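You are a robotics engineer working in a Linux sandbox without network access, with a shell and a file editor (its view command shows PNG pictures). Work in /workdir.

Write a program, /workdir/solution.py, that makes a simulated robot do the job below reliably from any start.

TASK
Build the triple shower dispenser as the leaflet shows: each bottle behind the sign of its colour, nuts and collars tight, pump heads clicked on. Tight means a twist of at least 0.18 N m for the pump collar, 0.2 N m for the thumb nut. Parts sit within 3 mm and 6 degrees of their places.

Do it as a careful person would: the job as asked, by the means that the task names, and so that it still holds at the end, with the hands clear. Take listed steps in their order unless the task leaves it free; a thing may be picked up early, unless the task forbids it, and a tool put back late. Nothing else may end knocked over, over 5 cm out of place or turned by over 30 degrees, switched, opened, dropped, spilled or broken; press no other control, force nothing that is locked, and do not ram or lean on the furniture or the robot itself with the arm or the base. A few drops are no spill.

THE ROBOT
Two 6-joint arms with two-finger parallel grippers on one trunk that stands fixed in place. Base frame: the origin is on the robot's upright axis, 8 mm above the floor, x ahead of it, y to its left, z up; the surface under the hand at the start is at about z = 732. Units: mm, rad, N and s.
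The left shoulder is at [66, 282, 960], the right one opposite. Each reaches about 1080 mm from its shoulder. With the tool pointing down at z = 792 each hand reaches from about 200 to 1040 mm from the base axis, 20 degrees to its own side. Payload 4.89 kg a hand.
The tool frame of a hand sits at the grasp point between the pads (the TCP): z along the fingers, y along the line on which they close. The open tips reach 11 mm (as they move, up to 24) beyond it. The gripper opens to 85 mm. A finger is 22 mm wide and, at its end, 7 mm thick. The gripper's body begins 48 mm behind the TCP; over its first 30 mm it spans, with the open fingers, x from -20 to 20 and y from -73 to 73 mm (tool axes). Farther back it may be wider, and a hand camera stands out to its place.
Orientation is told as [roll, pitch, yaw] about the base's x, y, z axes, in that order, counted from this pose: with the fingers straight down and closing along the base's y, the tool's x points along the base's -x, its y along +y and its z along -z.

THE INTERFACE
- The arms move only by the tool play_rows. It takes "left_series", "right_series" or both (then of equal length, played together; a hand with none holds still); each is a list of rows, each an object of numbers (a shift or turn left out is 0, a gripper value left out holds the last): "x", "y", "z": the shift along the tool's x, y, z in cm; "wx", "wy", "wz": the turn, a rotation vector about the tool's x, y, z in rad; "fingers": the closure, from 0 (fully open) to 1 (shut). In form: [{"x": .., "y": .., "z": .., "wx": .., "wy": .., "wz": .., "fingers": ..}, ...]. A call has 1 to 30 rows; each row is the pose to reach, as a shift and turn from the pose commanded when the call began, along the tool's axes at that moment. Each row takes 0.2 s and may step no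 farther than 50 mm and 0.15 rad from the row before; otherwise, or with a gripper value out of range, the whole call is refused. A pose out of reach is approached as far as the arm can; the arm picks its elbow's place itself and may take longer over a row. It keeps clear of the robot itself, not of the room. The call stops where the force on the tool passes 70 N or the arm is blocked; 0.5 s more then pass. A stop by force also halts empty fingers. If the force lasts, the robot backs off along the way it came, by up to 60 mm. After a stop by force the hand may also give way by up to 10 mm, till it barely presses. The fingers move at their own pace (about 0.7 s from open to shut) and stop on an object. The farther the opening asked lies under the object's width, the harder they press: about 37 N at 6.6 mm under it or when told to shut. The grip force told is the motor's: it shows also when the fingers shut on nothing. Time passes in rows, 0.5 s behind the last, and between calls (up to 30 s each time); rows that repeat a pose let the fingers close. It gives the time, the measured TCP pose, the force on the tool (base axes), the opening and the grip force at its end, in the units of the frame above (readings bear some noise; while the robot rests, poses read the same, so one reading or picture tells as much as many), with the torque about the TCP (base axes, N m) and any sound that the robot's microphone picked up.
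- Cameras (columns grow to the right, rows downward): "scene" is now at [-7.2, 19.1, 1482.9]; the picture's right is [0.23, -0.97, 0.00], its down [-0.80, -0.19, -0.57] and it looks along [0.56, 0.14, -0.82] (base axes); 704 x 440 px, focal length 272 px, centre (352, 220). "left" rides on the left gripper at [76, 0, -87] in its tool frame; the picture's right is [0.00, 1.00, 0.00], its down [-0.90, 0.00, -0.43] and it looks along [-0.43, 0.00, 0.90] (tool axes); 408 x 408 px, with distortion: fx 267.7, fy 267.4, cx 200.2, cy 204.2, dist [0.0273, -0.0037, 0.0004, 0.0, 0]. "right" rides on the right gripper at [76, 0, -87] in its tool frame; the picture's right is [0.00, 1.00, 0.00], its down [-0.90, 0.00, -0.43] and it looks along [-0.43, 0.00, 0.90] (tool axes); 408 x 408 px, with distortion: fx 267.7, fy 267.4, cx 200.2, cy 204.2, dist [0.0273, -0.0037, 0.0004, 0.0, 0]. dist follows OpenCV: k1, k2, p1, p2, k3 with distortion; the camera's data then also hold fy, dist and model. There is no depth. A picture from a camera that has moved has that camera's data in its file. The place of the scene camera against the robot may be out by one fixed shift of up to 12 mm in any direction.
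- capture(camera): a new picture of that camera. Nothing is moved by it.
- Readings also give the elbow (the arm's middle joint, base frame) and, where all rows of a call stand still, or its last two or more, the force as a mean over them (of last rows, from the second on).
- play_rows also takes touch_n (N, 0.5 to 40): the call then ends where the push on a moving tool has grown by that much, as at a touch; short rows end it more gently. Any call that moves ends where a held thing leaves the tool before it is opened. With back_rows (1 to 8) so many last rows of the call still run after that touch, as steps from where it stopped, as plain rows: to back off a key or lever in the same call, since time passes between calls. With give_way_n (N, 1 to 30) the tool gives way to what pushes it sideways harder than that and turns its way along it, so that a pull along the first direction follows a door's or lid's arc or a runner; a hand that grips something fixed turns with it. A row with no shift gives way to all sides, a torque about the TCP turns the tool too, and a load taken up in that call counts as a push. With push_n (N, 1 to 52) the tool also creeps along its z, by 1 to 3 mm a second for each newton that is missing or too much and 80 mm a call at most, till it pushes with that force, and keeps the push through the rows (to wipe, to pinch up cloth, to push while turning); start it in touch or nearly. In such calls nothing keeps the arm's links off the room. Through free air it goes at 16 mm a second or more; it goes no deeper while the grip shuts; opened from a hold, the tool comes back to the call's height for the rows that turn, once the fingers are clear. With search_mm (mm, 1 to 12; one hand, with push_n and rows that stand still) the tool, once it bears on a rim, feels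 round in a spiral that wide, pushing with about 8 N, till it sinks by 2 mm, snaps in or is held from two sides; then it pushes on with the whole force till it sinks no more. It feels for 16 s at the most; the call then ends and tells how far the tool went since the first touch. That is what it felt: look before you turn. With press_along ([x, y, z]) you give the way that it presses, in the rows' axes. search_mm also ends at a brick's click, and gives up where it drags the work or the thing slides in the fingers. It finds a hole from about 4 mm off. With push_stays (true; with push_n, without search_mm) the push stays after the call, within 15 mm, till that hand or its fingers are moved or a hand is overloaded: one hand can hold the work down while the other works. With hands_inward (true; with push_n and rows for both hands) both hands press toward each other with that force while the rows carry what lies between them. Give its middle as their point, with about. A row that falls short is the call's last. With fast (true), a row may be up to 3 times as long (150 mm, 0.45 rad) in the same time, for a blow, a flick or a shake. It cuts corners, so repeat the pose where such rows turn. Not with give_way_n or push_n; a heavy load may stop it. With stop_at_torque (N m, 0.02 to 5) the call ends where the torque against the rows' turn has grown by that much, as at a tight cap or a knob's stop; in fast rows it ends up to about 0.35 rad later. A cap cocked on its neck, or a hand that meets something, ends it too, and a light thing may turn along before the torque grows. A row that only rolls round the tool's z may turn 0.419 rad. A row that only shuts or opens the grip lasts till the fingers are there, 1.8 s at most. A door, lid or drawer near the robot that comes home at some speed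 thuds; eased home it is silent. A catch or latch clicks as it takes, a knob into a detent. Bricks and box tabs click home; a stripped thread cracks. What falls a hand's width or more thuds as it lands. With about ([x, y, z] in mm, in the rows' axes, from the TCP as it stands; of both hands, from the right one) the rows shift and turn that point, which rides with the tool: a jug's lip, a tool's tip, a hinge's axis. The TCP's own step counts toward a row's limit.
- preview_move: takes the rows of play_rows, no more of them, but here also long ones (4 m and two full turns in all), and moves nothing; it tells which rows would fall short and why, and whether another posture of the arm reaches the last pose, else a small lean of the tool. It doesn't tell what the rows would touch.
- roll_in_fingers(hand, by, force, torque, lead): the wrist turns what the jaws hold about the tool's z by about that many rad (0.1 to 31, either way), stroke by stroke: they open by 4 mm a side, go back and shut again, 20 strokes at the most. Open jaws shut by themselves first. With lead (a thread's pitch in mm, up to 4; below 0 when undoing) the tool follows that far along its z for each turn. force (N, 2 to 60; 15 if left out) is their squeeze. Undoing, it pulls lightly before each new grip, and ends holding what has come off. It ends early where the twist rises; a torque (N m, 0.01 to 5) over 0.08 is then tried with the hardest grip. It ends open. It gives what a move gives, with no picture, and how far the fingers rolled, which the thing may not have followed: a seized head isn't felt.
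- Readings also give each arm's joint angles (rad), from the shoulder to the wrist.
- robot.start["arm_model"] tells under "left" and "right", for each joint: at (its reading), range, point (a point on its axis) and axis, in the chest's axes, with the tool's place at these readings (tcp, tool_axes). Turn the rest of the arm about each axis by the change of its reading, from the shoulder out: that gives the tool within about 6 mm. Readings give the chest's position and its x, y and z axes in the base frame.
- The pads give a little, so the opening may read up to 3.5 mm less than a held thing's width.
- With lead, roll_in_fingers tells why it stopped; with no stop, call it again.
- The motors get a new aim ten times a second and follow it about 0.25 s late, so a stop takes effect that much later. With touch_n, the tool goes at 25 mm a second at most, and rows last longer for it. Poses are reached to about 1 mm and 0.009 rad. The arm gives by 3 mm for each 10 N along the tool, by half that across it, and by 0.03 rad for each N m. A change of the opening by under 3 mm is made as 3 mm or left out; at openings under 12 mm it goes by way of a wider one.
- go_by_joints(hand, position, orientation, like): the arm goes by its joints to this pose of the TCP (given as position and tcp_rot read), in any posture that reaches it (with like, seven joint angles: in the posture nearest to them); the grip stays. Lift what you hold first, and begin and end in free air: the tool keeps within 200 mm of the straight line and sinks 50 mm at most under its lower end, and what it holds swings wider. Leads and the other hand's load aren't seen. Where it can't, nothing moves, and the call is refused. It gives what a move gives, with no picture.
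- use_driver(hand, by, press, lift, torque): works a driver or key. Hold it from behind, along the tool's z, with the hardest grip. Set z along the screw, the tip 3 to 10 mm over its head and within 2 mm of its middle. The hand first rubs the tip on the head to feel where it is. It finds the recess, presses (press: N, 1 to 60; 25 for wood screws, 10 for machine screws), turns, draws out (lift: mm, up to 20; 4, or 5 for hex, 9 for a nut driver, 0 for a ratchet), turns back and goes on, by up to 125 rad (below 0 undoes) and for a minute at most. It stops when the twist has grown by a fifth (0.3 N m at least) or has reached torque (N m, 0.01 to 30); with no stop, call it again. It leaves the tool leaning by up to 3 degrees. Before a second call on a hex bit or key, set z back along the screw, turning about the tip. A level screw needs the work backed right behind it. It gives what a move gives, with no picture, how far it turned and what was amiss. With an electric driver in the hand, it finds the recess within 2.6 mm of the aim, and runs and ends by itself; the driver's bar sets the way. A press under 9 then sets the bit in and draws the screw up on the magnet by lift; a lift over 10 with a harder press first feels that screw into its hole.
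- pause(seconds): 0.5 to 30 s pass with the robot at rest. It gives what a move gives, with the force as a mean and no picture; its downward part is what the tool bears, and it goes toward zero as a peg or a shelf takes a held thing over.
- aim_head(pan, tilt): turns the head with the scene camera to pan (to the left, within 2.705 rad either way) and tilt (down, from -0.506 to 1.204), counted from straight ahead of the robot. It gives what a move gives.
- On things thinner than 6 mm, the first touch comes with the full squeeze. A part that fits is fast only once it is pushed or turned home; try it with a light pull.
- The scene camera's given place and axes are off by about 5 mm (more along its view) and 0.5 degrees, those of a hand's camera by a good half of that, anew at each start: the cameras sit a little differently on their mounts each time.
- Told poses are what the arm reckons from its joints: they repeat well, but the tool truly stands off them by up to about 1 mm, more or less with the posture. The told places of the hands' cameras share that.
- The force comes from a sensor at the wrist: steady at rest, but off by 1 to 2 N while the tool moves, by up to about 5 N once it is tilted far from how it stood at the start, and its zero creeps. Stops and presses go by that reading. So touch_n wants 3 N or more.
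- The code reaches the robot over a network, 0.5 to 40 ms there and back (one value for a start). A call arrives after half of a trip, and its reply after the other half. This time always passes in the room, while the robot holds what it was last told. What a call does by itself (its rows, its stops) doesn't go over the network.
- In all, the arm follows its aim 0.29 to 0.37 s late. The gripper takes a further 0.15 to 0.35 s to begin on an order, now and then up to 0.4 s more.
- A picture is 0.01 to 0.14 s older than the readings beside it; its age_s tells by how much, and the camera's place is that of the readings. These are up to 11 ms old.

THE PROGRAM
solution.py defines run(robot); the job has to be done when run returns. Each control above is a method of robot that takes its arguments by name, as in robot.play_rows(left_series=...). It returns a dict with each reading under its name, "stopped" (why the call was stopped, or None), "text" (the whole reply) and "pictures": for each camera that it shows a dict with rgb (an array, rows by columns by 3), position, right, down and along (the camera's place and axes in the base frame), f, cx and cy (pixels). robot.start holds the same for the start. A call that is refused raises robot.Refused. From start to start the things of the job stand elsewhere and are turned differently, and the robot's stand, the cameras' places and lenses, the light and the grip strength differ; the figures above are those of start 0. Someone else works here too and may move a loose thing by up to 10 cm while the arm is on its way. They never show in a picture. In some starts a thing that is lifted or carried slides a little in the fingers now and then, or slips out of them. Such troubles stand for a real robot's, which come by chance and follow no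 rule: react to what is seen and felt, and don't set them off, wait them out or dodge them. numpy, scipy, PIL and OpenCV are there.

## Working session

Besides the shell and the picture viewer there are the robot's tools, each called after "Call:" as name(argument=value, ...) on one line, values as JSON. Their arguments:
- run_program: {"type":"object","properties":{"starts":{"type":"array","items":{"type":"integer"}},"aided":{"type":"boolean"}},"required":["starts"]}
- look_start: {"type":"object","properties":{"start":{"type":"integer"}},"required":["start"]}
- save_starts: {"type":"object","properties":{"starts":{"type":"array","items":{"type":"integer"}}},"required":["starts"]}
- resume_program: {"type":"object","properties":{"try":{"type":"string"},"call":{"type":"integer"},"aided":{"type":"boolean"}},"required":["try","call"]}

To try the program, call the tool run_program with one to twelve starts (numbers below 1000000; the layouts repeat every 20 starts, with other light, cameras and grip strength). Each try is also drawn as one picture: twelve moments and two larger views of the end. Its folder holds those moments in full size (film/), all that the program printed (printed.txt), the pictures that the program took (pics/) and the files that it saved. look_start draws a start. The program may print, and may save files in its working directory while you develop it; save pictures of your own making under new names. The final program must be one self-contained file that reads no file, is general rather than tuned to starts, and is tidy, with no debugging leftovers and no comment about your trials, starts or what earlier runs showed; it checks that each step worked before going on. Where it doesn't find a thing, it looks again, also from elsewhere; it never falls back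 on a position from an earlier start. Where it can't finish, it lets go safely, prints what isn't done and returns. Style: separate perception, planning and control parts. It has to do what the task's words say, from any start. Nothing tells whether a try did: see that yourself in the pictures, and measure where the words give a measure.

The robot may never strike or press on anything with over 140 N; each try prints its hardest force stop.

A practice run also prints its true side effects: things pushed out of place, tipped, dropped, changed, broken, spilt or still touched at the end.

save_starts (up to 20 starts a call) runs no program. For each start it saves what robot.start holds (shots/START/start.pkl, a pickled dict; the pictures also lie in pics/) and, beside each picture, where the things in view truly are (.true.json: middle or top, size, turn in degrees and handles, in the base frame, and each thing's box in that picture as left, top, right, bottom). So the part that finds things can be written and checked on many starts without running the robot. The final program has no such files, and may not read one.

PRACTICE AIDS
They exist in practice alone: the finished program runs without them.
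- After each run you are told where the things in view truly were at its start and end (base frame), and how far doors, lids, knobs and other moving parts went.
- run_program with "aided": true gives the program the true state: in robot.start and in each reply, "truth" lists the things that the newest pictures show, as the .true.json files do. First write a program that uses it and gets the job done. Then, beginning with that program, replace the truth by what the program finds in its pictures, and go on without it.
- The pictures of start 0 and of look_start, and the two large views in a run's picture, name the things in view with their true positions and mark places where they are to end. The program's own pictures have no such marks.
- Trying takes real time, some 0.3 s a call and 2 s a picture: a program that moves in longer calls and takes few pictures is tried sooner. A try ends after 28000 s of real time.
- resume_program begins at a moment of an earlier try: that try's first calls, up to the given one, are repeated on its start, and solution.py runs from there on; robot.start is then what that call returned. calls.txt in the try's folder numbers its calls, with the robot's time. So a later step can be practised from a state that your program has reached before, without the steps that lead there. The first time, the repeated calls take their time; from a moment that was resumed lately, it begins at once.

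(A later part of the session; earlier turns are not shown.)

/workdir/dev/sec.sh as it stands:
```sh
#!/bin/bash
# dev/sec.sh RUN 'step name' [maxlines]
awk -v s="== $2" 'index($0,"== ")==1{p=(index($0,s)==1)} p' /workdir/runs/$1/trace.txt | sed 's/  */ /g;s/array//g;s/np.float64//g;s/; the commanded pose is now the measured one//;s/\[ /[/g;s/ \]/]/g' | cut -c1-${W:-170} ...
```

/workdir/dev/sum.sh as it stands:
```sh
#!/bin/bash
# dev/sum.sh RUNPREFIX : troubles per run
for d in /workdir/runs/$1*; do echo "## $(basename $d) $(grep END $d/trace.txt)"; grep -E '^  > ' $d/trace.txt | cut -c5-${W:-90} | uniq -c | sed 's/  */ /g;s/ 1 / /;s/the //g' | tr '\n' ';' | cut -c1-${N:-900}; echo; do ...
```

Call:
run_program(starts=[200,205,215,235,218,219,202,201,203])

```text
start 200: the program ran to its end; ended at 2018 s after 931 calls; force stops 0; side effects: none; picture: runs/047_start200/film.png
truly, at the start (base frame, mm): dispenser stand middle [545.0, 126.0, 792.0], turned 162.0 degrees; drip tray middle [338.0, 440.0, 742.0], turned -88.0 degrees; square bottle middle [610.0, 404.0, 789.0], turned -111.0 degrees; shampoo sign middle [481.0, 322.0, 752.0], turned -69.0 degrees; pump insert middle [594.0, -42.0, 805.0], turned -105.0 degrees; square bottle middle [580.0, 483.0, 789.0], turned -97.0 degrees; conditioner sign middle [434.0, 444.0, 752.0], turned -69.0 degrees; pump insert middle [581.0, -93.0, 805.0], turned -105.0 degrees; square bottle middle [606.0, 275.0, 789.0], turned -100.0 degrees; body wash sign middle [458.0, 383.0, 752.0], turned -69.0 degrees; pump insert middle [567.0, -145.0, 805.0], turned -105.0 degrees; locking bar middle [320.0, 138.0, 750.0], turned -97.0 degrees; pump collar middle [395.0, -4.0, 740.0], turned 82.0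 degrees; pump head middle [410.0, -170.0, 754.0], turned -104.0 degrees; pump collar middle [492.0, -81.0, 740.0], turned 50.0 degrees; pump head middle [397.0, -226.0, 754.0], turned -104.0 degrees
truly, at the end (base frame, mm): dispenser stand middle [545.0, 128.0, 792.0], turned 162.0 degrees; drip tray middle [553.0, 152.0, 752.0], turned -18.0 degrees; square bottle middle [595.0, 77.0, 799.0], turned -105.0 degrees; shampoo sign middle [624.0, 165.0, 755.0], turned 162.0 degrees; pump insert middle [474.0, 116.0, 824.0], turned -93.0 degrees; square bottle middle [535.0, 97.0, 799.0], turned 163.0 degrees; conditioner sign middle [563.0, 184.0, 755.0], turned 163.0 degrees; pump insert middle [535.0, 97.0, 824.0], turned -92.0 degrees; square bottle middle [474.0, 116.0, 799.0], turned -107.0 degrees; body wash sign middle [502.0, 204.0, 755.0], turned 162.0 degrees; pump insert middle [595.0, 77.0, 824.0], turned -90.0 degrees; locking bar middle [535.0, 96.0, 834.0], turned -18.0 degrees; pump collar middle [474.0, 116.0, 852.0], turned -150.0 degrees; pump head middle [603.0, 96.0, 888.0], turned 156.0 degrees; pump collar middle [535.0, 97.0, 852.0], turned 170.0 degrees; pump head middle [541.0, 116.0, 888.0], turned 163.0 degrees
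The dispenser is built.

start 205: the program ran to its end; ended at 2318 s after 1057 calls; force stops 0; side effects: none; picture: runs/047_start205/film.png
truly, at the start (base frame, mm): dispenser stand middle [533.0, -72.0, 805.0], turned -5.0 degrees; drip tray middle [455.0, 164.0, 749.0], turned 93.0 degrees; square bottle middle [627.0, 297.0, 802.0], turned -123.0 degrees; shampoo sign middle [376.0, 251.0, 760.0], turned -61.0 degrees; pump insert middle [638.0, -231.0, 820.0], turned -92.0 degrees; square bottle middle [535.0, 429.0, 802.0], turned -85.0 degrees; conditioner sign middle [307.0, 379.0, 760.0], turned -61.0 degrees; pump insert middle [636.0, -290.0, 820.0], turned -92.0 degrees; square bottle middle [591.0, 98.0, 802.0], turned -101.0 degrees; body wash sign middle [342.0, 315.0, 760.0], turned -61.0 degrees; pump insert middle [635.0, -349.0, 820.0], turned -92.0 degrees; locking bar middle [330.0, 15.0, 754.0], turned -97.0 degrees; pump collar middle [552.0, -255.0, 747.0], turned 108.0 degrees; pump head middle [459.0, -159.0, 751.0], turned -85.0 degrees; pump collar middle [515.0, -196.0, 747.0], turned 89.0 degrees; pump head middle [390.0, -282.0, 754.0], turned -90.0 degrees
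truly, at the end (base frame, mm): dispenser stand middle [533.0, -72.0, 805.0], turned -5.0 degrees; drip tray middle [531.0, -100.0, 760.0], turned 175.0 degrees; square bottle middle [467.0, -28.0, 812.0], turned 174.0 degrees; shampoo sign middle [457.0, -132.0, 764.0], turned -6.0 degrees; square bottle middle [537.0, -35.0, 812.0], turned -95.0 degrees; conditioner sign middle [528.0, -138.0, 764.0], turned -5.0 degrees; pump insert middle [538.0, -35.0, 840.0], turned -132.0 degrees; body wash sign middle [598.0, -144.0, 764.0], turned -5.0 degrees; pump insert middle [467.0, -28.0, 840.0], turned -85.0 degrees; locking bar middle [536.0, -35.0, 852.0], turned 175.0 degrees; pump collar middle [537.0, -35.0, 872.0], turned 11.0 degrees; pump head middle [465.0, -50.0, 914.0], turned -6.0 degrees; pump collar middle [467.0, -28.0, 872.0], turned -16.0 degrees; pump head middle [535.0, -57.0, 912.0], turned -6.0 degrees; pump head middle [606.0, -64.0, 912.0], turned -6.0 degrees; thumb nut middle [406.0, -23.0, 863.0], turned -177.0 degrees
The dispenser is built.

start 215: the program ran to its end; ended at 2279 s after 1065 calls; force stops 0; side effects: none; picture: runs/047_start215/film.png
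truly, at the start (base frame, mm): dispenser stand middle [502.0, 57.0, 790.0], turned -74.0 degrees; drip tray middle [725.0, 335.0, 742.0], turned -107.0 degrees; square bottle middle [553.0, 390.0, 787.0], turned -90.0 degrees; shampoo sign middle [405.0, 319.0, 751.0], turned -74.0 degrees; pump insert middle [562.0, -203.0, 803.0], turned -62.0 degrees; square bottle middle [474.0, 391.0, 787.0], turned -105.0 degrees; conditioner sign middle [370.0, 440.0, 751.0], turned -74.0 degrees; pump insert middle [587.0, -248.0, 803.0], turned -62.0 degrees; square bottle middle [534.0, 324.0, 787.0], turned -92.0 degrees; body wash sign middle [388.0, 379.0, 751.0], turned -74.0 degrees; pump insert middle [611.0, -293.0, 803.0], turned -62.0 degrees; locking bar middle [319.0, 79.0, 750.0], turned -86.0 degrees; pump collar middle [478.0, -129.0, 741.0], turned 108.0 degrees; pump head middle [406.0, -204.0, 753.0], turned 151.0 degrees; pump collar middle [472.0, -233.0, 741.0], turned -169.0 degrees; pump head middle [390.0, -280.0, 754.0], turned -93.0 degrees
truly, at the end (base frame, mm): dispenser stand middle [502.0, 57.0, 790.0], turned -74.0 degrees; drip tray middle [479.0, 50.0, 751.0], turned 106.0 degrees; square bottle middle [517.0, 124.0, 797.0], turned -164.0 degrees; shampoo sign middle [430.0, 100.0, 755.0], turned -74.0 degrees; pump insert middle [550.0, 7.0, 821.0], turned -43.0 degrees; square bottle middle [533.0, 66.0, 797.0], turned -164.0 degrees; conditioner sign middle [447.0, 41.0, 755.0], turned -74.0 degrees; pump insert middle [517.0, 124.0, 821.0], turned -14.0 degrees; square bottle middle [550.0, 7.0, 797.0], turned -163.0 degrees; body wash sign middle [464.0, -17.0, 755.0], turned -74.0 degrees; pump insert middle [533.0, 66.0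, 821.0], turned -28.0 degrees; locking bar middle [533.0, 65.0, 830.0], turned -74.0 degrees; pump collar middle [517.0, 124.0, 848.0], turned 127.0 degrees; pump head middle [515.0, 61.0, 882.0], turned -74.0 degrees; pump collar middle [550.0, 7.0, 848.0], turned -136.0 degrees; pump head middle [498.0, 119.0, 882.0], turned -74.0 degrees
The dispenser is built.

start 235: the program ran to its end; ended at 4335 s after 1867 calls; force stops 0; side effects: none; picture: runs/047_start235/film.png
truly, at the start (base frame, mm): dispenser stand middle [502.0, 57.0, 790.0], turned -74.0 degrees; drip tray middle [725.0, 335.0, 742.0], turned -107.0 degrees; square bottle middle [553.0, 390.0, 787.0], turned -90.0 degrees; shampoo sign middle [405.0, 319.0, 751.0], turned -74.0 degrees; pump insert middle [562.0, -203.0, 803.0], turned -62.0 degrees; square bottle middle [474.0, 391.0, 787.0], turned -105.0 degrees; conditioner sign middle [370.0, 440.0, 751.0], turned -74.0 degrees; pump insert middle [587.0, -248.0, 803.0], turned -62.0 degrees; square bottle middle [534.0, 324.0, 787.0], turned -92.0 degrees; body wash sign middle [388.0, 379.0, 751.0], turned -74.0 degrees; pump insert middle [611.0, -293.0, 803.0], turned -62.0 degrees; locking bar middle [319.0, 79.0, 750.0], turned -86.0 degrees; pump collar middle [478.0, -129.0, 741.0], turned 108.0 degrees; pump head middle [406.0, -204.0, 753.0], turned 151.0 degrees; pump collar middle [472.0, -233.0, 741.0], turned -169.0 degrees; pump head middle [390.0, -280.0, 754.0], turned -93.0 degrees
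truly, at the end (base frame, mm): dispenser stand middle [502.0, 56.0, 790.0], turned -74.0 degrees; drip tray middle [479.0, 51.0, 751.0], turned 106.0 degrees; square bottle middle [515.0, 124.0, 797.0], turned -164.0 degrees; shampoo sign middle [430.0, 99.0, 755.0], turned -74.0 degrees; square bottle middle [532.0, 66.0, 797.0], turned -164.0 degrees; conditioner sign middle [447.0, 41.0, 755.0], turned -74.0 degrees; square bottle middle [548.0, 6.0, 797.0], turned -164.0 degrees; locking bar middle [532.0, 65.0, 830.0], turned -74.0 degrees; pump collar middle [515.0, 124.0, 848.0], turned 131.0 degrees; pump head middle [497.0, 119.0, 882.0], turned -73.0 degrees; pump head middle [514.0, 60.0, 882.0], turned -74.0 degrees; pump collar middle [532.0, 66.0, 848.0], turned 129.0 degrees; pump head middle [486.0, 27.0, 757.0], turned -161.0 degrees; thumb nut middle [500.0, 174.0, 840.0], turned -123.0 degrees; twine spool middle [410.0, -801.0, 780.0], turned -89.0 degrees; sleep mask box middle [424.0, -946.0, 771.0], turned 93.0 degrees
Stopped: the right head could not be put in place. Not done: right hea

start 218: the program ran to its end; ended at 1992 s after 919 calls; force stops 0; side effects: none; picture: runs/047_start218/film.png
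truly, at the start (base frame, mm): dispenser stand middle [519.0, 82.0, 796.0], turned -121.0 degrees; drip tray middle [413.0, 407.0, 741.0], turned -91.0 degrees; square bottle middle [501.0, 389.0, 793.0], turned -65.0 degrees; shampoo sign middle [310.0, 253.0, 752.0], turned -89.0 degrees; pump insert middle [551.0, -149.0, 811.0], turned -86.0 degrees; square bottle middle [587.0, 476.0, 793.0], turned -74.0 degrees; conditioner sign middle [306.0, 397.0, 752.0], turned -89.0 degrees; pump insert middle [555.0, -207.0, 811.0], turned -86.0 degrees; square bottle middle [591.0, 320.0, 793.0], turned -108.0 degrees; body wash sign middle [308.0, 325.0, 752.0], turned -89.0 degrees; pump insert middle [559.0, -265.0, 811.0], turned -86.0 degrees; locking bar middle [304.0, 48.0, 746.0], turned -89.0 degrees; pump collar middle [468.0, -149.0, 740.0], turned 93.0 degrees; pump head middle [369.0, -194.0, 753.0], turned -87.0 degrees; pump collar middle [446.0, -212.0, 740.0], turned -87.0 degrees; pump head middle [372.0, -248.0, 753.0], turned -87.0 degrees
truly, at the end (base frame, mm): dispenser stand middle [519.0, 82.0, 796.0], turned -121.0 degrees; drip tray middle [495.0, 97.0, 752.0], turned -121.0 degrees; square bottle middle [585.0, 124.0, 804.0], turned -121.0 degrees; shampoo sign middle [499.0, 176.0, 756.0], turned -121.0 degrees; pump insert middle [550.0, 64.0, 831.0], turned -73.0 degrees; square bottle middle [550.0, 65.0, 804.0], turned -121.0 degrees; conditioner sign middle [462.0, 116.0, 756.0], turned -121.0 degrees; pump insert middle [586.0, 124.0, 831.0], turned -62.0 degrees; square bottle middle [514.0, 4.0, 804.0], turned -121.0 degrees; body wash sign middle [427.0, 57.0, 756.0], turned -121.0 degrees; pump insert middle [514.0,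 4.0, 831.0], turned -60.0 degrees; locking bar middle [550.0, 64.0, 842.0], turned 59.0 degrees; pump collar middle [585.0, 124.0, 862.0], turned 21.0 degrees; pump head middle [567.0, 135.0, 902.0], turned -120.0 degrees; pump collar middle [550.0, 65.0, 862.0], turned -154.0 degrees; pump head middle [495.0, 15.0, 902.0], turned -121.0 degrees
The dispenser is built.

start 219: the program ran to its end; ended at 1884 s after 890 calls; force stops 0; side effects: none; picture: runs/047_start219/film.png
truly, at the start (base frame, mm): dispenser stand middle [559.0, 5.0, 799.0], turned 174.0 degrees; drip tray middle [618.0, 517.0, 748.0], turned 28.0 degrees; square bottle middle [490.0, 355.0, 796.0], turned -126.0 degrees; pump insert middle [598.0, -188.0, 813.0], turned -85.0 degrees; square bottle middle [654.0, 291.0, 796.0], turned -109.0 degrees; pump insert middle [603.0, -243.0, 813.0], turned -85.0 degrees; square bottle middle [603.0, 203.0, 796.0], turned -59.0 degrees; pump insert middle [608.0, -297.0, 813.0], turned -85.0 degrees; locking bar middle [347.0, -16.0, 755.0], turned -95.0 degrees; pump collar middle [509.0, -160.0, 746.0], turned 117.0 degrees; pump head middle [425.0, -248.0, 760.0], turned 95.0 degrees; pump collar middle [516.0, -273.0, 746.0], turned 95.0 degrees; pump head middle [410.0, -314.0, 760.0], turned -80.0 degrees; pump collar middle [521.0, -373.0, 746.0], turned 77.0 degrees; pump head middle [420.0, -370.0, 760.0], turned -80.0 degrees; thumb nut middle [427.0, -182.0, 746.0], turned -164.0 degrees
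truly, at the end (base frame, mm): dispenser stand middle [559.0, 5.0, 799.0], turned 174.0 degrees; drip tray middle [562.0, 30.0, 757.0], turned -6.0 degrees; square bottle middle [622.0, -36.0, 806.0], turned 175.0 degrees; shampoo sign middle [631.0, 60.0, 761.0], turned 174.0 degrees; pump insert middle [491.0, -22.0, 832.0], turned -66.0 degrees; square bottle middle [556.0, -29.0, 806.0], turned -96.0 degrees; conditioner sign middle [565.0, 66.0, 761.0], turned 174.0 degrees; pump insert middle [556.0, -29.0, 832.0], turned -67.0 degrees; square bottle middle [491.0, -22.0, 806.0], turned -96.0 degrees; body wash sign middle [500.0, 72.0, 761.0], turned 174.0 degrees; pump insert middle [622.0, -36.0, 832.0], turned -65.0 degrees; locking bar middle [556.0, -30.0, 843.0], turned 174.0 degrees; pump collar middle [491.0, -22.0, 861.0], turned 43.0 degrees; pump head middle [493.0, -1.0, 899.0], turned 174.0 degrees; pump collar middle [556.0, -29.0, 861.0], turned 26.0 degrees; pump head middle [558.0, -8.0, 898.0], turned 174.0 degrees
The dispenser is built.

start 202: the program ran to its end; ended at 2058 s after 955 calls; force stops 0; side effects: none; picture: runs/047_start202/film.png
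truly, at the start (base frame, mm): dispenser stand middle [806.0, 96.0, 795.0], turned 179.0 degrees; drip tray middle [936.0, 341.0, 745.0], turned -84.0 degrees; square bottle middle [805.0, 389.0, 792.0], turned -96.0 degrees; shampoo sign middle [708.0, 259.0, 754.0], turned -102.0 degrees; pump insert middle [928.0, -119.0, 808.0], turned -85.0 degrees; square bottle middle [758.0, 521.0, 792.0], turned -111.0 degrees; conditioner sign middle [735.0, 386.0, 754.0], turned -102.0 degrees; pump insert middle [932.0, -171.0, 808.0], turned -85.0 degrees; square bottle middle [822.0, 271.0, 792.0], turned -93.0 degrees; body wash sign middle [722.0, 322.0, 754.0], turned -102.0 degrees; pump insert middle [936.0, -224.0, 808.0], turned -85.0 degrees; locking bar middle [604.0, 105.0, 752.0], turned -84.0 degrees; pump collar middle [818.0, -28.0, 743.0], turned 92.0 degrees; pump head middle [694.0, -97.0, 756.0], turned -101.0 degrees; pump collar middle [863.0, -185.0, 743.0], turned 81.0 degrees; pump head middle [684.0, -153.0, 756.0], turned -101.0 degrees
truly, at the end (base frame, mm): dispenser stand middle [770.0, 111.0, 795.0], turned -176.0 degrees; drip tray middle [769.0, 136.0, 754.0], turned -176.0 degrees; square bottle middle [836.0, 83.0, 801.0], turned -85.0 degrees; shampoo sign middle [829.0, 174.0, 758.0], turned -176.0 degrees; pump insert middle [836.0, 83.0, 826.0], turned -70.0 degrees; square bottle middle [773.0, 79.0, 801.0], turned -176.0 degrees; conditioner sign middle [766.0, 170.0, 758.0], turned -176.0 degrees; pump insert middle [711.0, 73.0, 826.0], turned -68.0 degrees; square bottle middle [710.0, 73.0, 801.0], turned -85.0 degrees; body wash sign middle [703.0, 166.0, 758.0], turned -176.0 degrees; pump insert middle [773.0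, 79.0, 826.0], turned -70.0 degrees; locking bar middle [772.0, 78.0, 836.0], turned 4.0 degrees; pump collar middle [710.0, 73.0, 854.0], turned 47.0 degrees; pump head middle [709.0, 93.0, 890.0], turned -175.0 degrees; pump collar middle [773.0, 79.0, 854.0], turned 31.0 degrees; pump head middle [835.0, 103.0, 890.0], turned -177.0 degrees
The dispenser is built.

start 201: the program ran to its end; ended at 1777 s after 864 calls; force stops 0; side effects: none; picture: runs/047_start201/film.png
truly, at the start (base frame, mm): dispenser stand middle [487.0, 96.0, 810.0], turned 173.0 degrees; drip tray middle [292.0, 391.0, 759.0], turned 101.0 degrees; square bottle middle [618.0, 271.0, 807.0], turned -109.0 degrees; shampoo sign middle [417.0, 290.0, 769.0], turned -93.0 degrees; pump insert middle [572.0, -155.0, 824.0], turned -106.0 degrees; square bottle middle [617.0, 432.0, 807.0], turned -76.0 degrees; conditioner sign middle [424.0, 424.0, 769.0], turned -93.0 degrees; pump insert middle [557.0, -207.0, 824.0], turned -106.0 degrees; square bottle middle [515.0, 273.0, 807.0], turned -92.0 degrees; body wash sign middle [420.0, 357.0, 769.0], turned -93.0 degrees; pump insert middle [541.0, -259.0, 824.0], turned -106.0 degrees; locking bar middle [281.0, 23.0, 766.0], turned -96.0 degrees; pump collar middle [475.0, -52.0, 757.0], turned -100.0 degrees; pump head middle [362.0, -221.0, 771.0], turned -100.0 degrees; pump collar middle [465.0, -192.0, 757.0], turned 96.0 degrees; pump head middle [352.0, -275.0, 771.0], turned -100.0 degrees
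truly, at the end (base frame, mm): dispenser stand middle [487.0, 96.0, 810.0], turned 173.0 degrees; drip tray middle [490.0, 122.0, 769.0], turned 173.0 degrees; square bottle middle [548.0, 56.0, 817.0], turned -97.0 degrees; shampoo sign middle [559.0, 149.0, 773.0], turned 173.0 degrees; pump insert middle [418.0, 71.0, 843.0], turned -85.0 degrees; square bottle middle [483.0, 63.0, 817.0], turned -97.0 degrees; conditioner sign middle [495.0, 156.0, 773.0], turned 173.0 degrees; pump insert middle [484.0, 64.0, 843.0], turned -81.0 degrees; square bottle middle [418.0, 71.0, 817.0], turned -96.0 degrees; body wash sign middle [430.0, 165.0, 773.0], turned 172.0 degrees; pump insert middle [548.0, 56.0, 843.0], turned -68.0 degrees; locking bar middle [482.0, 63.0, 853.0], turned -7.0 degrees; pump collar middle [548.0, 56.0, 872.0], turned 18.0 degrees; pump head middle [486.0, 84.0, 908.0], turned 173.0 degrees; pump collar middle [483.0, 63.0, 872.0], turned -134.0 degrees; pump head middle [550.0, 76.0, 908.0], turned 173.0 degrees
The dispenser is built.

start 203: the program ran to its end; ended at 1779 s after 869 calls; force stops 0; side effects: none; picture: runs/047_start203/film.png
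truly, at the start (base frame, mm): dispenser stand middle [552.0, 89.0, 799.0], turned -79.0 degrees; drip tray middle [487.0, 350.0, 750.0], turned -86.0 degrees; square bottle middle [615.0, 410.0, 796.0], turned 109.0 degrees; shampoo sign middle [361.0, 325.0, 760.0], turned -114.0 degrees; pump insert middle [663.0, -145.0, 812.0], turned -88.0 degrees; square bottle middle [668.0, 505.0, 796.0], turned -95.0 degrees; conditioner sign middle [413.0, 442.0, 760.0], turned -114.0 degrees; pump insert middle [665.0, -196.0, 812.0], turned -88.0 degrees; square bottle middle [599.0, 320.0, 796.0], turned -73.0 degrees; body wash sign middle [387.0, 384.0, 760.0], turned -114.0 degrees; pump insert middle [666.0, -248.0, 812.0], turned -88.0 degrees; locking bar middle [351.0, 140.0, 757.0], turned -82.0 degrees; pump collar middle [585.0, -149.0, 749.0], turned 78.0 degrees; pump head middle [420.0, -131.0, 762.0], turned -91.0 degrees; pump collar middle [565.0, -220.0, 749.0], turned -83.0 degrees; pump head middle [419.0, -188.0, 762.0], turned -91.0 degrees
truly, at the end (base frame, mm): dispenser stand middle [552.0, 90.0, 799.0], turned -79.0 degrees; drip tray middle [528.0, 85.0, 760.0], turned 101.0 degrees; square bottle middle [572.0, 157.0, 806.0], turned 101.0 degrees; shampoo sign middle [483.0, 140.0, 763.0], turned -79.0 degrees; pump insert middle [584.0, 96.0, 830.0], turned -63.0 degrees; square bottle middle [584.0, 96.0, 806.0], turned -169.0 degrees; conditioner sign middle [495.0, 79.0, 763.0], turned -78.0 degrees; pump insert middle [595.0, 35.0, 830.0], turned -62.0 degrees; square bottle middle [596.0, 36.0, 806.0], turned -79.0 degrees; body wash sign middle [507.0, 17.0, 763.0], turned -78.0 degrees; pump insert middle [573.0, 157.0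, 830.0], turned -45.0 degrees; locking bar middle [584.0, 96.0, 840.0], turned -79.0 degrees; pump collar middle [596.0, 36.0, 858.0], turned 136.0 degrees; pump head middle [576.0, 32.0, 892.0], turned -80.0 degrees; pump collar middle [572.0, 157.0, 858.0], turned -1.0 degrees; pump head middle [554.0, 153.0, 893.0], turned -78.0 degrees
The dispenser is built.
```

```bash
cd /workdir && dev/sum.sh 047 2>&1 | cut -c1-150 | grep -v 235 | head -40; W=170 dev/sec.sh 047_start200 'left head' 45
```

```text
## 047_start200 END t 2018 real 3718 calls 933
 yellow bottle: yellow bottle slipped out of fingers; The dispenser is built.;

## 047_start201 END t 1777 real 3233 calls 866
 The dispenser is built.;

## 047_start202 END t 2058 real 3848 calls 957
 The dispenser is built.;

## 047_start203 END t 1779 real 3373 calls 871
 The dispenser is built.;

## 047_start205 END t 2318 real 4124 calls 1059
 middle insert: insert slipped out of fingers; The dispenser is built.;

## 047_start215 END t 2279 real 4255 calls 1067
 blue bottle: blue bottle slipped out of fingers; left head: head sticks on its peg; The dispenser is built.;

## 047_start218 END t 1992 real 3696 calls 921
 yellow sign: yellow sign slipped out of fingers; The dispenser is built.;

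## 047_start219 END t 1884 real 3558 calls 892
 left collar: collar is not where it was; The dispenser is built.;

 right nut: nut slipped out of fingers; middle head: head sticks on its peg; right head: head did not click; 5 right head: fingers met something on wa

== left head view 135 call 777 t 1767 real 3137
 pick right at [430.1 -173.7 8.] up 0 cost 0.0 tilt 0 lift 30 
 sight [-0.3 -1.1 1.6] [0. 0. 0.1] like 0.88 0.89
 held 22.8/22.6 t1801.3
 share 0.10
 stand 0.72 [0.1 -0.5 0.] [0. 0. 0.]
 lower [0.5 0.4 8.9] [0.1 -0. 0.1] [1.4 0.8 0.4]
 push (12,) {} [0.2 0.9 -3.2] [0.1 -0.1 -0.] [1.6 0.2 9.7]
 push (20,) {} [-0.1 -0.2 -0.1] [0.2 -0.3 -0.] [0.9 0.5 21.3]
 push (28,) {} [0.2 0.2 -0.1] [0. -0.1 -0.] [-0.5 -0.6 28.2]
 push (24,) twist {} [-0.1 0. -3.1] [0. 0.3 -0.2] [-0.8 -0.3 24.1]
 ~ t1838.4 | heard snap open 22.8 [595.7 78. 909.7] [-0.6 0.5 25.6]
 push (28,) twist {} [-0.1 0.6 -4.6] [-0.2 -0.1 -0.1] [-0.6 0.5 25.6]
 stand 0.74 [0. 0.2 0.] [0. 0. 0.]
 verify 0.85 [0. 0. 0.] [0. 0. -5.7]
```

```bash
cd /workdir && W=140 dev/sec.sh 047_start235 'right head' 120 | grep -v "stand 0\|search board" | head -75
```

```text
== right head view 195 call 1108 t 2345 real 4115
 pick right at [406.5 -339.1 9.6] up 0 cost 0.0 tilt 0 lift 30 
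 sight [-0.8 2.7 -1.] [0. 0. 1.] like 0.89 0.89
 held 22.0/21.8 t2398.9
 push (15,) {'push_stays': True} [0.1 -0.1 -0.2] [-0.1 0.2 -0.] [-5.4 3.8 14.8]
 twist_off [-0.5 0. 11.7] [0.1 -0. 0.] [1.2 1.4 0.]
 share 0.13
 hold SLID () [0. 0.1 -0.] [-0. 0. -12.5] view 202
 lower [0.5 0.3 12.] [-0.2 -0.3 -0.2] [1.2 1.3 -0.4]
 push (8,) {'search_mm': 3} [0.5 2. -1.1] [-0.1 -0. -0.5] [0.6 0. 8.5]
 hold SLID (0.5,) [2.2 0.2 7.4] [0. -0.2 3.5] view 204
 lower [-0.5 0.9 4.7] [0.1 0.1 -0.2] [2. 1.2 -0.3]
 hold SLID () [0.1 0. 7.4] [0. -0.2 -0.4] view 205
 push (12,) {} [0.3 0.4 -0.9] [0.3 -0. -0.] [-0.2 3.3 12.5]
 push (20,) {} [-0.1 0.2 -0.4] [0. -0.1 0.] [-1.3 2.8 18.5]
 push (28,) {} [-0.1 0.4 -1.] [-0.1 0.2 0.1] [-4. 0.6 28.4]
 push (24,) twist {} [-1.6 0. -6.4] [-0. 0.1 -0.4] [-6.2 2. 24.4]
 push (28,) twist {} [3.2 1.8 -22.9] [0.2 -0.1 -0.] [0.7 7.1 26.9]
 push (32,) twist {} [0. -0.2 -3.7] [-0.1 -0.1 0.] [-0.8 6.9 32.9]
 push (38,) {} [0.1 0. -0.2] [0. 0. 0.] [-1.9 6.3 37.4]
 push (46,) {} [-0.1 0. -0.3] [-0.1 0. 0.] [-3.7 5.3 45.5]
 ~ t2592.9 | heard thud open 33.6 [552.6 8.7 881.5] [1. 1.8 0.1]
 push (12,) {} [0.3 0.7 -10.3] [0.2 -0.1 -0.] [0.7 1.5 12.8]
 !! the head did not click in press [view 206 call 1220] 
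 > right head: the head did not click
 search head [('0.61', ([478.8, 43.8, 6.9]), 0)]
 search head [('0.76', ([479.8, 43.9, 34.2]), 179)]
 pick left at [479.8 43.9 34.2] up 180 cost 3.0 tilt 150 lift 30 RELAY
 sight [-0.8 -0.4 1.1] [-0. 0. 0.6] like 0.81 0.78
 !! the fingers met something on the way to the head in grip [view 214 call 1261] 
 > right head: the fingers met something on the way to the head
 search head [('0.77', ([479.8, 44. , 34.9]), 179)]
 pick left at [479.8 44. 34.9] up 180 cost 3.6 tilt 150 lift 30 RELAY
 sight [-0.3 0.1 0.] [0. -0. -0.2] like 0.65 0.69
 !! the fingers met something on the way to the head in grip [view 222 call 1300] 
 > right head: the fingers met something on the way to the head
 search head [('0.72', ([480. , 44.3, 34.9]), 179)]
 search head [('0.73', ([480.1, 44.6, 34.4]), 178)]
 search head [('0.68', ([480.5, 44.6, 34.9]), 179)]
 search head [('0.71', ([483.4, 47.1, 30.3]), 167)]
 pick left at [480. 44.3 34.9] up 180 cost 3.0 tilt 150 lift 30 RELAY
 sight [0. -0.2 0.2] [-0. -0. -0.4] like 0.79 0.75
 !! the fingers met something on the way to the head in grip [view 238 call 1368] 
 > right head: the fingers met something on the way to the head
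 search head [('0.76', ([479.8, 44.3, 35.2]), 179)]
 search head [('0.76', ([480.1, 44.5, 34.6]), 179)]
 search head [('0.71', ([480.1, 44.5, 35.2]), 179)]
 search head [('0.60', ([920. , 636.3, 11.6]), 26)]
 pick left at [479.8 44.3 35.2] up 180 cost 3.6 tilt 150 lift 30 RELAY
 sight [-0.4 0.4 0.] [-0. 0. 0.2] like 0.68 0.70
 !! the fingers met something on the way to the head in grip [view 254 call 1437] 
 > right head: the fingers met something on the way to the head
 search head [('0.78', ([479.8, 44.6, 35.2]), 179)]
 search head [('0.78', ([479.8, 44.7, 35.]), 179)]
 search head [('0.73', ([480.6, 45.2, 33.8]), 179)]
 search head [('0.74', ([481.2, 45.5, 33.4]), 177)]
 pick left at [479.8 44.6 35.2] up 180 cost 3.0 tilt 150 lift 30 RELAY
 sight [-0.3 -0.1 0.3] [-0. 0. -0.] like 0.80 0.76
 !! the fingers met something on the way to the head in grip [view 270 call 1506] 
 > right head: the fingers met something on the way to the head
 search head [('0.74', ([479.8, 44.5, 35.4]), 179)]
 search head [('0.74', ([479.8, 44.7, 34.9]), 179)]
 search head [('0.72', ([480.4, 45.4, 34.3]), 179)]
 search head [('0.74', ([482.3, 47.8, 28.7]), 168)]
 pick left at [913.4 601.9 11.] up 0 cost 3.0 tilt 30 lift 30 
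 > right head: the peg board was not found
 search head [('0.33', ([920.9, 712.4, 21.4]), 180)]
 search head [('0.38', ([871.4, 685.5, 38.2]), 49)]
 search head [('0.62', ([479.4, 45.1, 8.]), 0)]
 search head [('0.56', ([928. , 558.6, 4.5]), 37)]
 pick left at [913.5 604.4 9.7] up 1 cost 3.0 tilt 30 lift 30 
 > right head: the peg board was not found
 search head [('0.36', ([897.8, 673.6, 9.1]), 80)]
 search head [('0.39', ([873.5, 686.4, 35.4]), 49)]
 search head [('0.58', ([913.6, 577. , 10.]), 0)]
```

```bash
cd /workdir && cat dev/multi.py; cat dev/show.py | head -40; python3 dev/multi.py "047_start235:200,201,202,203,204,205,213 047_start200:138,139,140,141,142" 4 1
```

```text
import sys; args=sys.argv[1:]; sys.argv=['x']
exec(open('/workdir/dev/show.py').read())
# usage: multi.py "run:i,j run:k" cols k crop
ims=[]; k=int(args[2]); crop=int(args[3]) if len(args)>3 else None
for spec in args[0].split():
    r,idx=spec.split(':'); L=Log(r+'/..'*0 if False else r)
    for i in eval('['+idx+']'):
        v,T=L[i]; im=draw(v,T[:1] if crop else T,k,T,crop); cv2.putText(im,f'{r[-7:]} {i} {v.tag}',(5,18),0,0.6,(0,0,255),2); ims.append(im)
cols=int(args[1]); mont(ims,'/workdir/tmp/m.png',cols,min(1,1800/cols/ims[0].shape[1]))
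exec(open('/workdir/dev/lib.py').read())
class Log:
    def __init__(s,run):
        s.L,cal=pickle.load(open(sorted(glob.glob(f'/workdir/runs/{run}*/log.pkl'))[0],'rb')); s.cal={k:Calibration() for k in SIDES}
        for k in cal or (): vars(s.cal[k]).update(cal[k])
    def __len__(s): return len(s.L)
    def __getitem__(s,i):
        d,things=s.L[i]; v=View.__new__(View); v.__dict__.update(d); v.picture=dict(rgb=cv2.imdecode(d['rgb'],1)); v.side=d['calibration']; v.calibration=s.cal[v.side]; v.mask_gripper()
        return v,[Thing(*t) for t in things]
def show(L,idx,cols,k=1,crop=None):
    ims=[]
    for i in idx:
        v,T=L[i]; im=draw(v,T[:1] if crop else T,k,T,crop); cv2.putText(im,f'{i} {v.tag}',(5,18),0,0.6,(0,0,255),2); ims.append(im)
    mont(ims,'/workdir/tmp/m.png',cols,min(1,2000/cols/ims[0].shape[1]))
if sys.argv[0].endswith('show.py'):
    L=Log(sys.argv[1]); show(L,[i for i in eval(sys.argv[2]) if i<len(L)],int(sys.argv[3]),*map(int,sys.argv[4:]))
```

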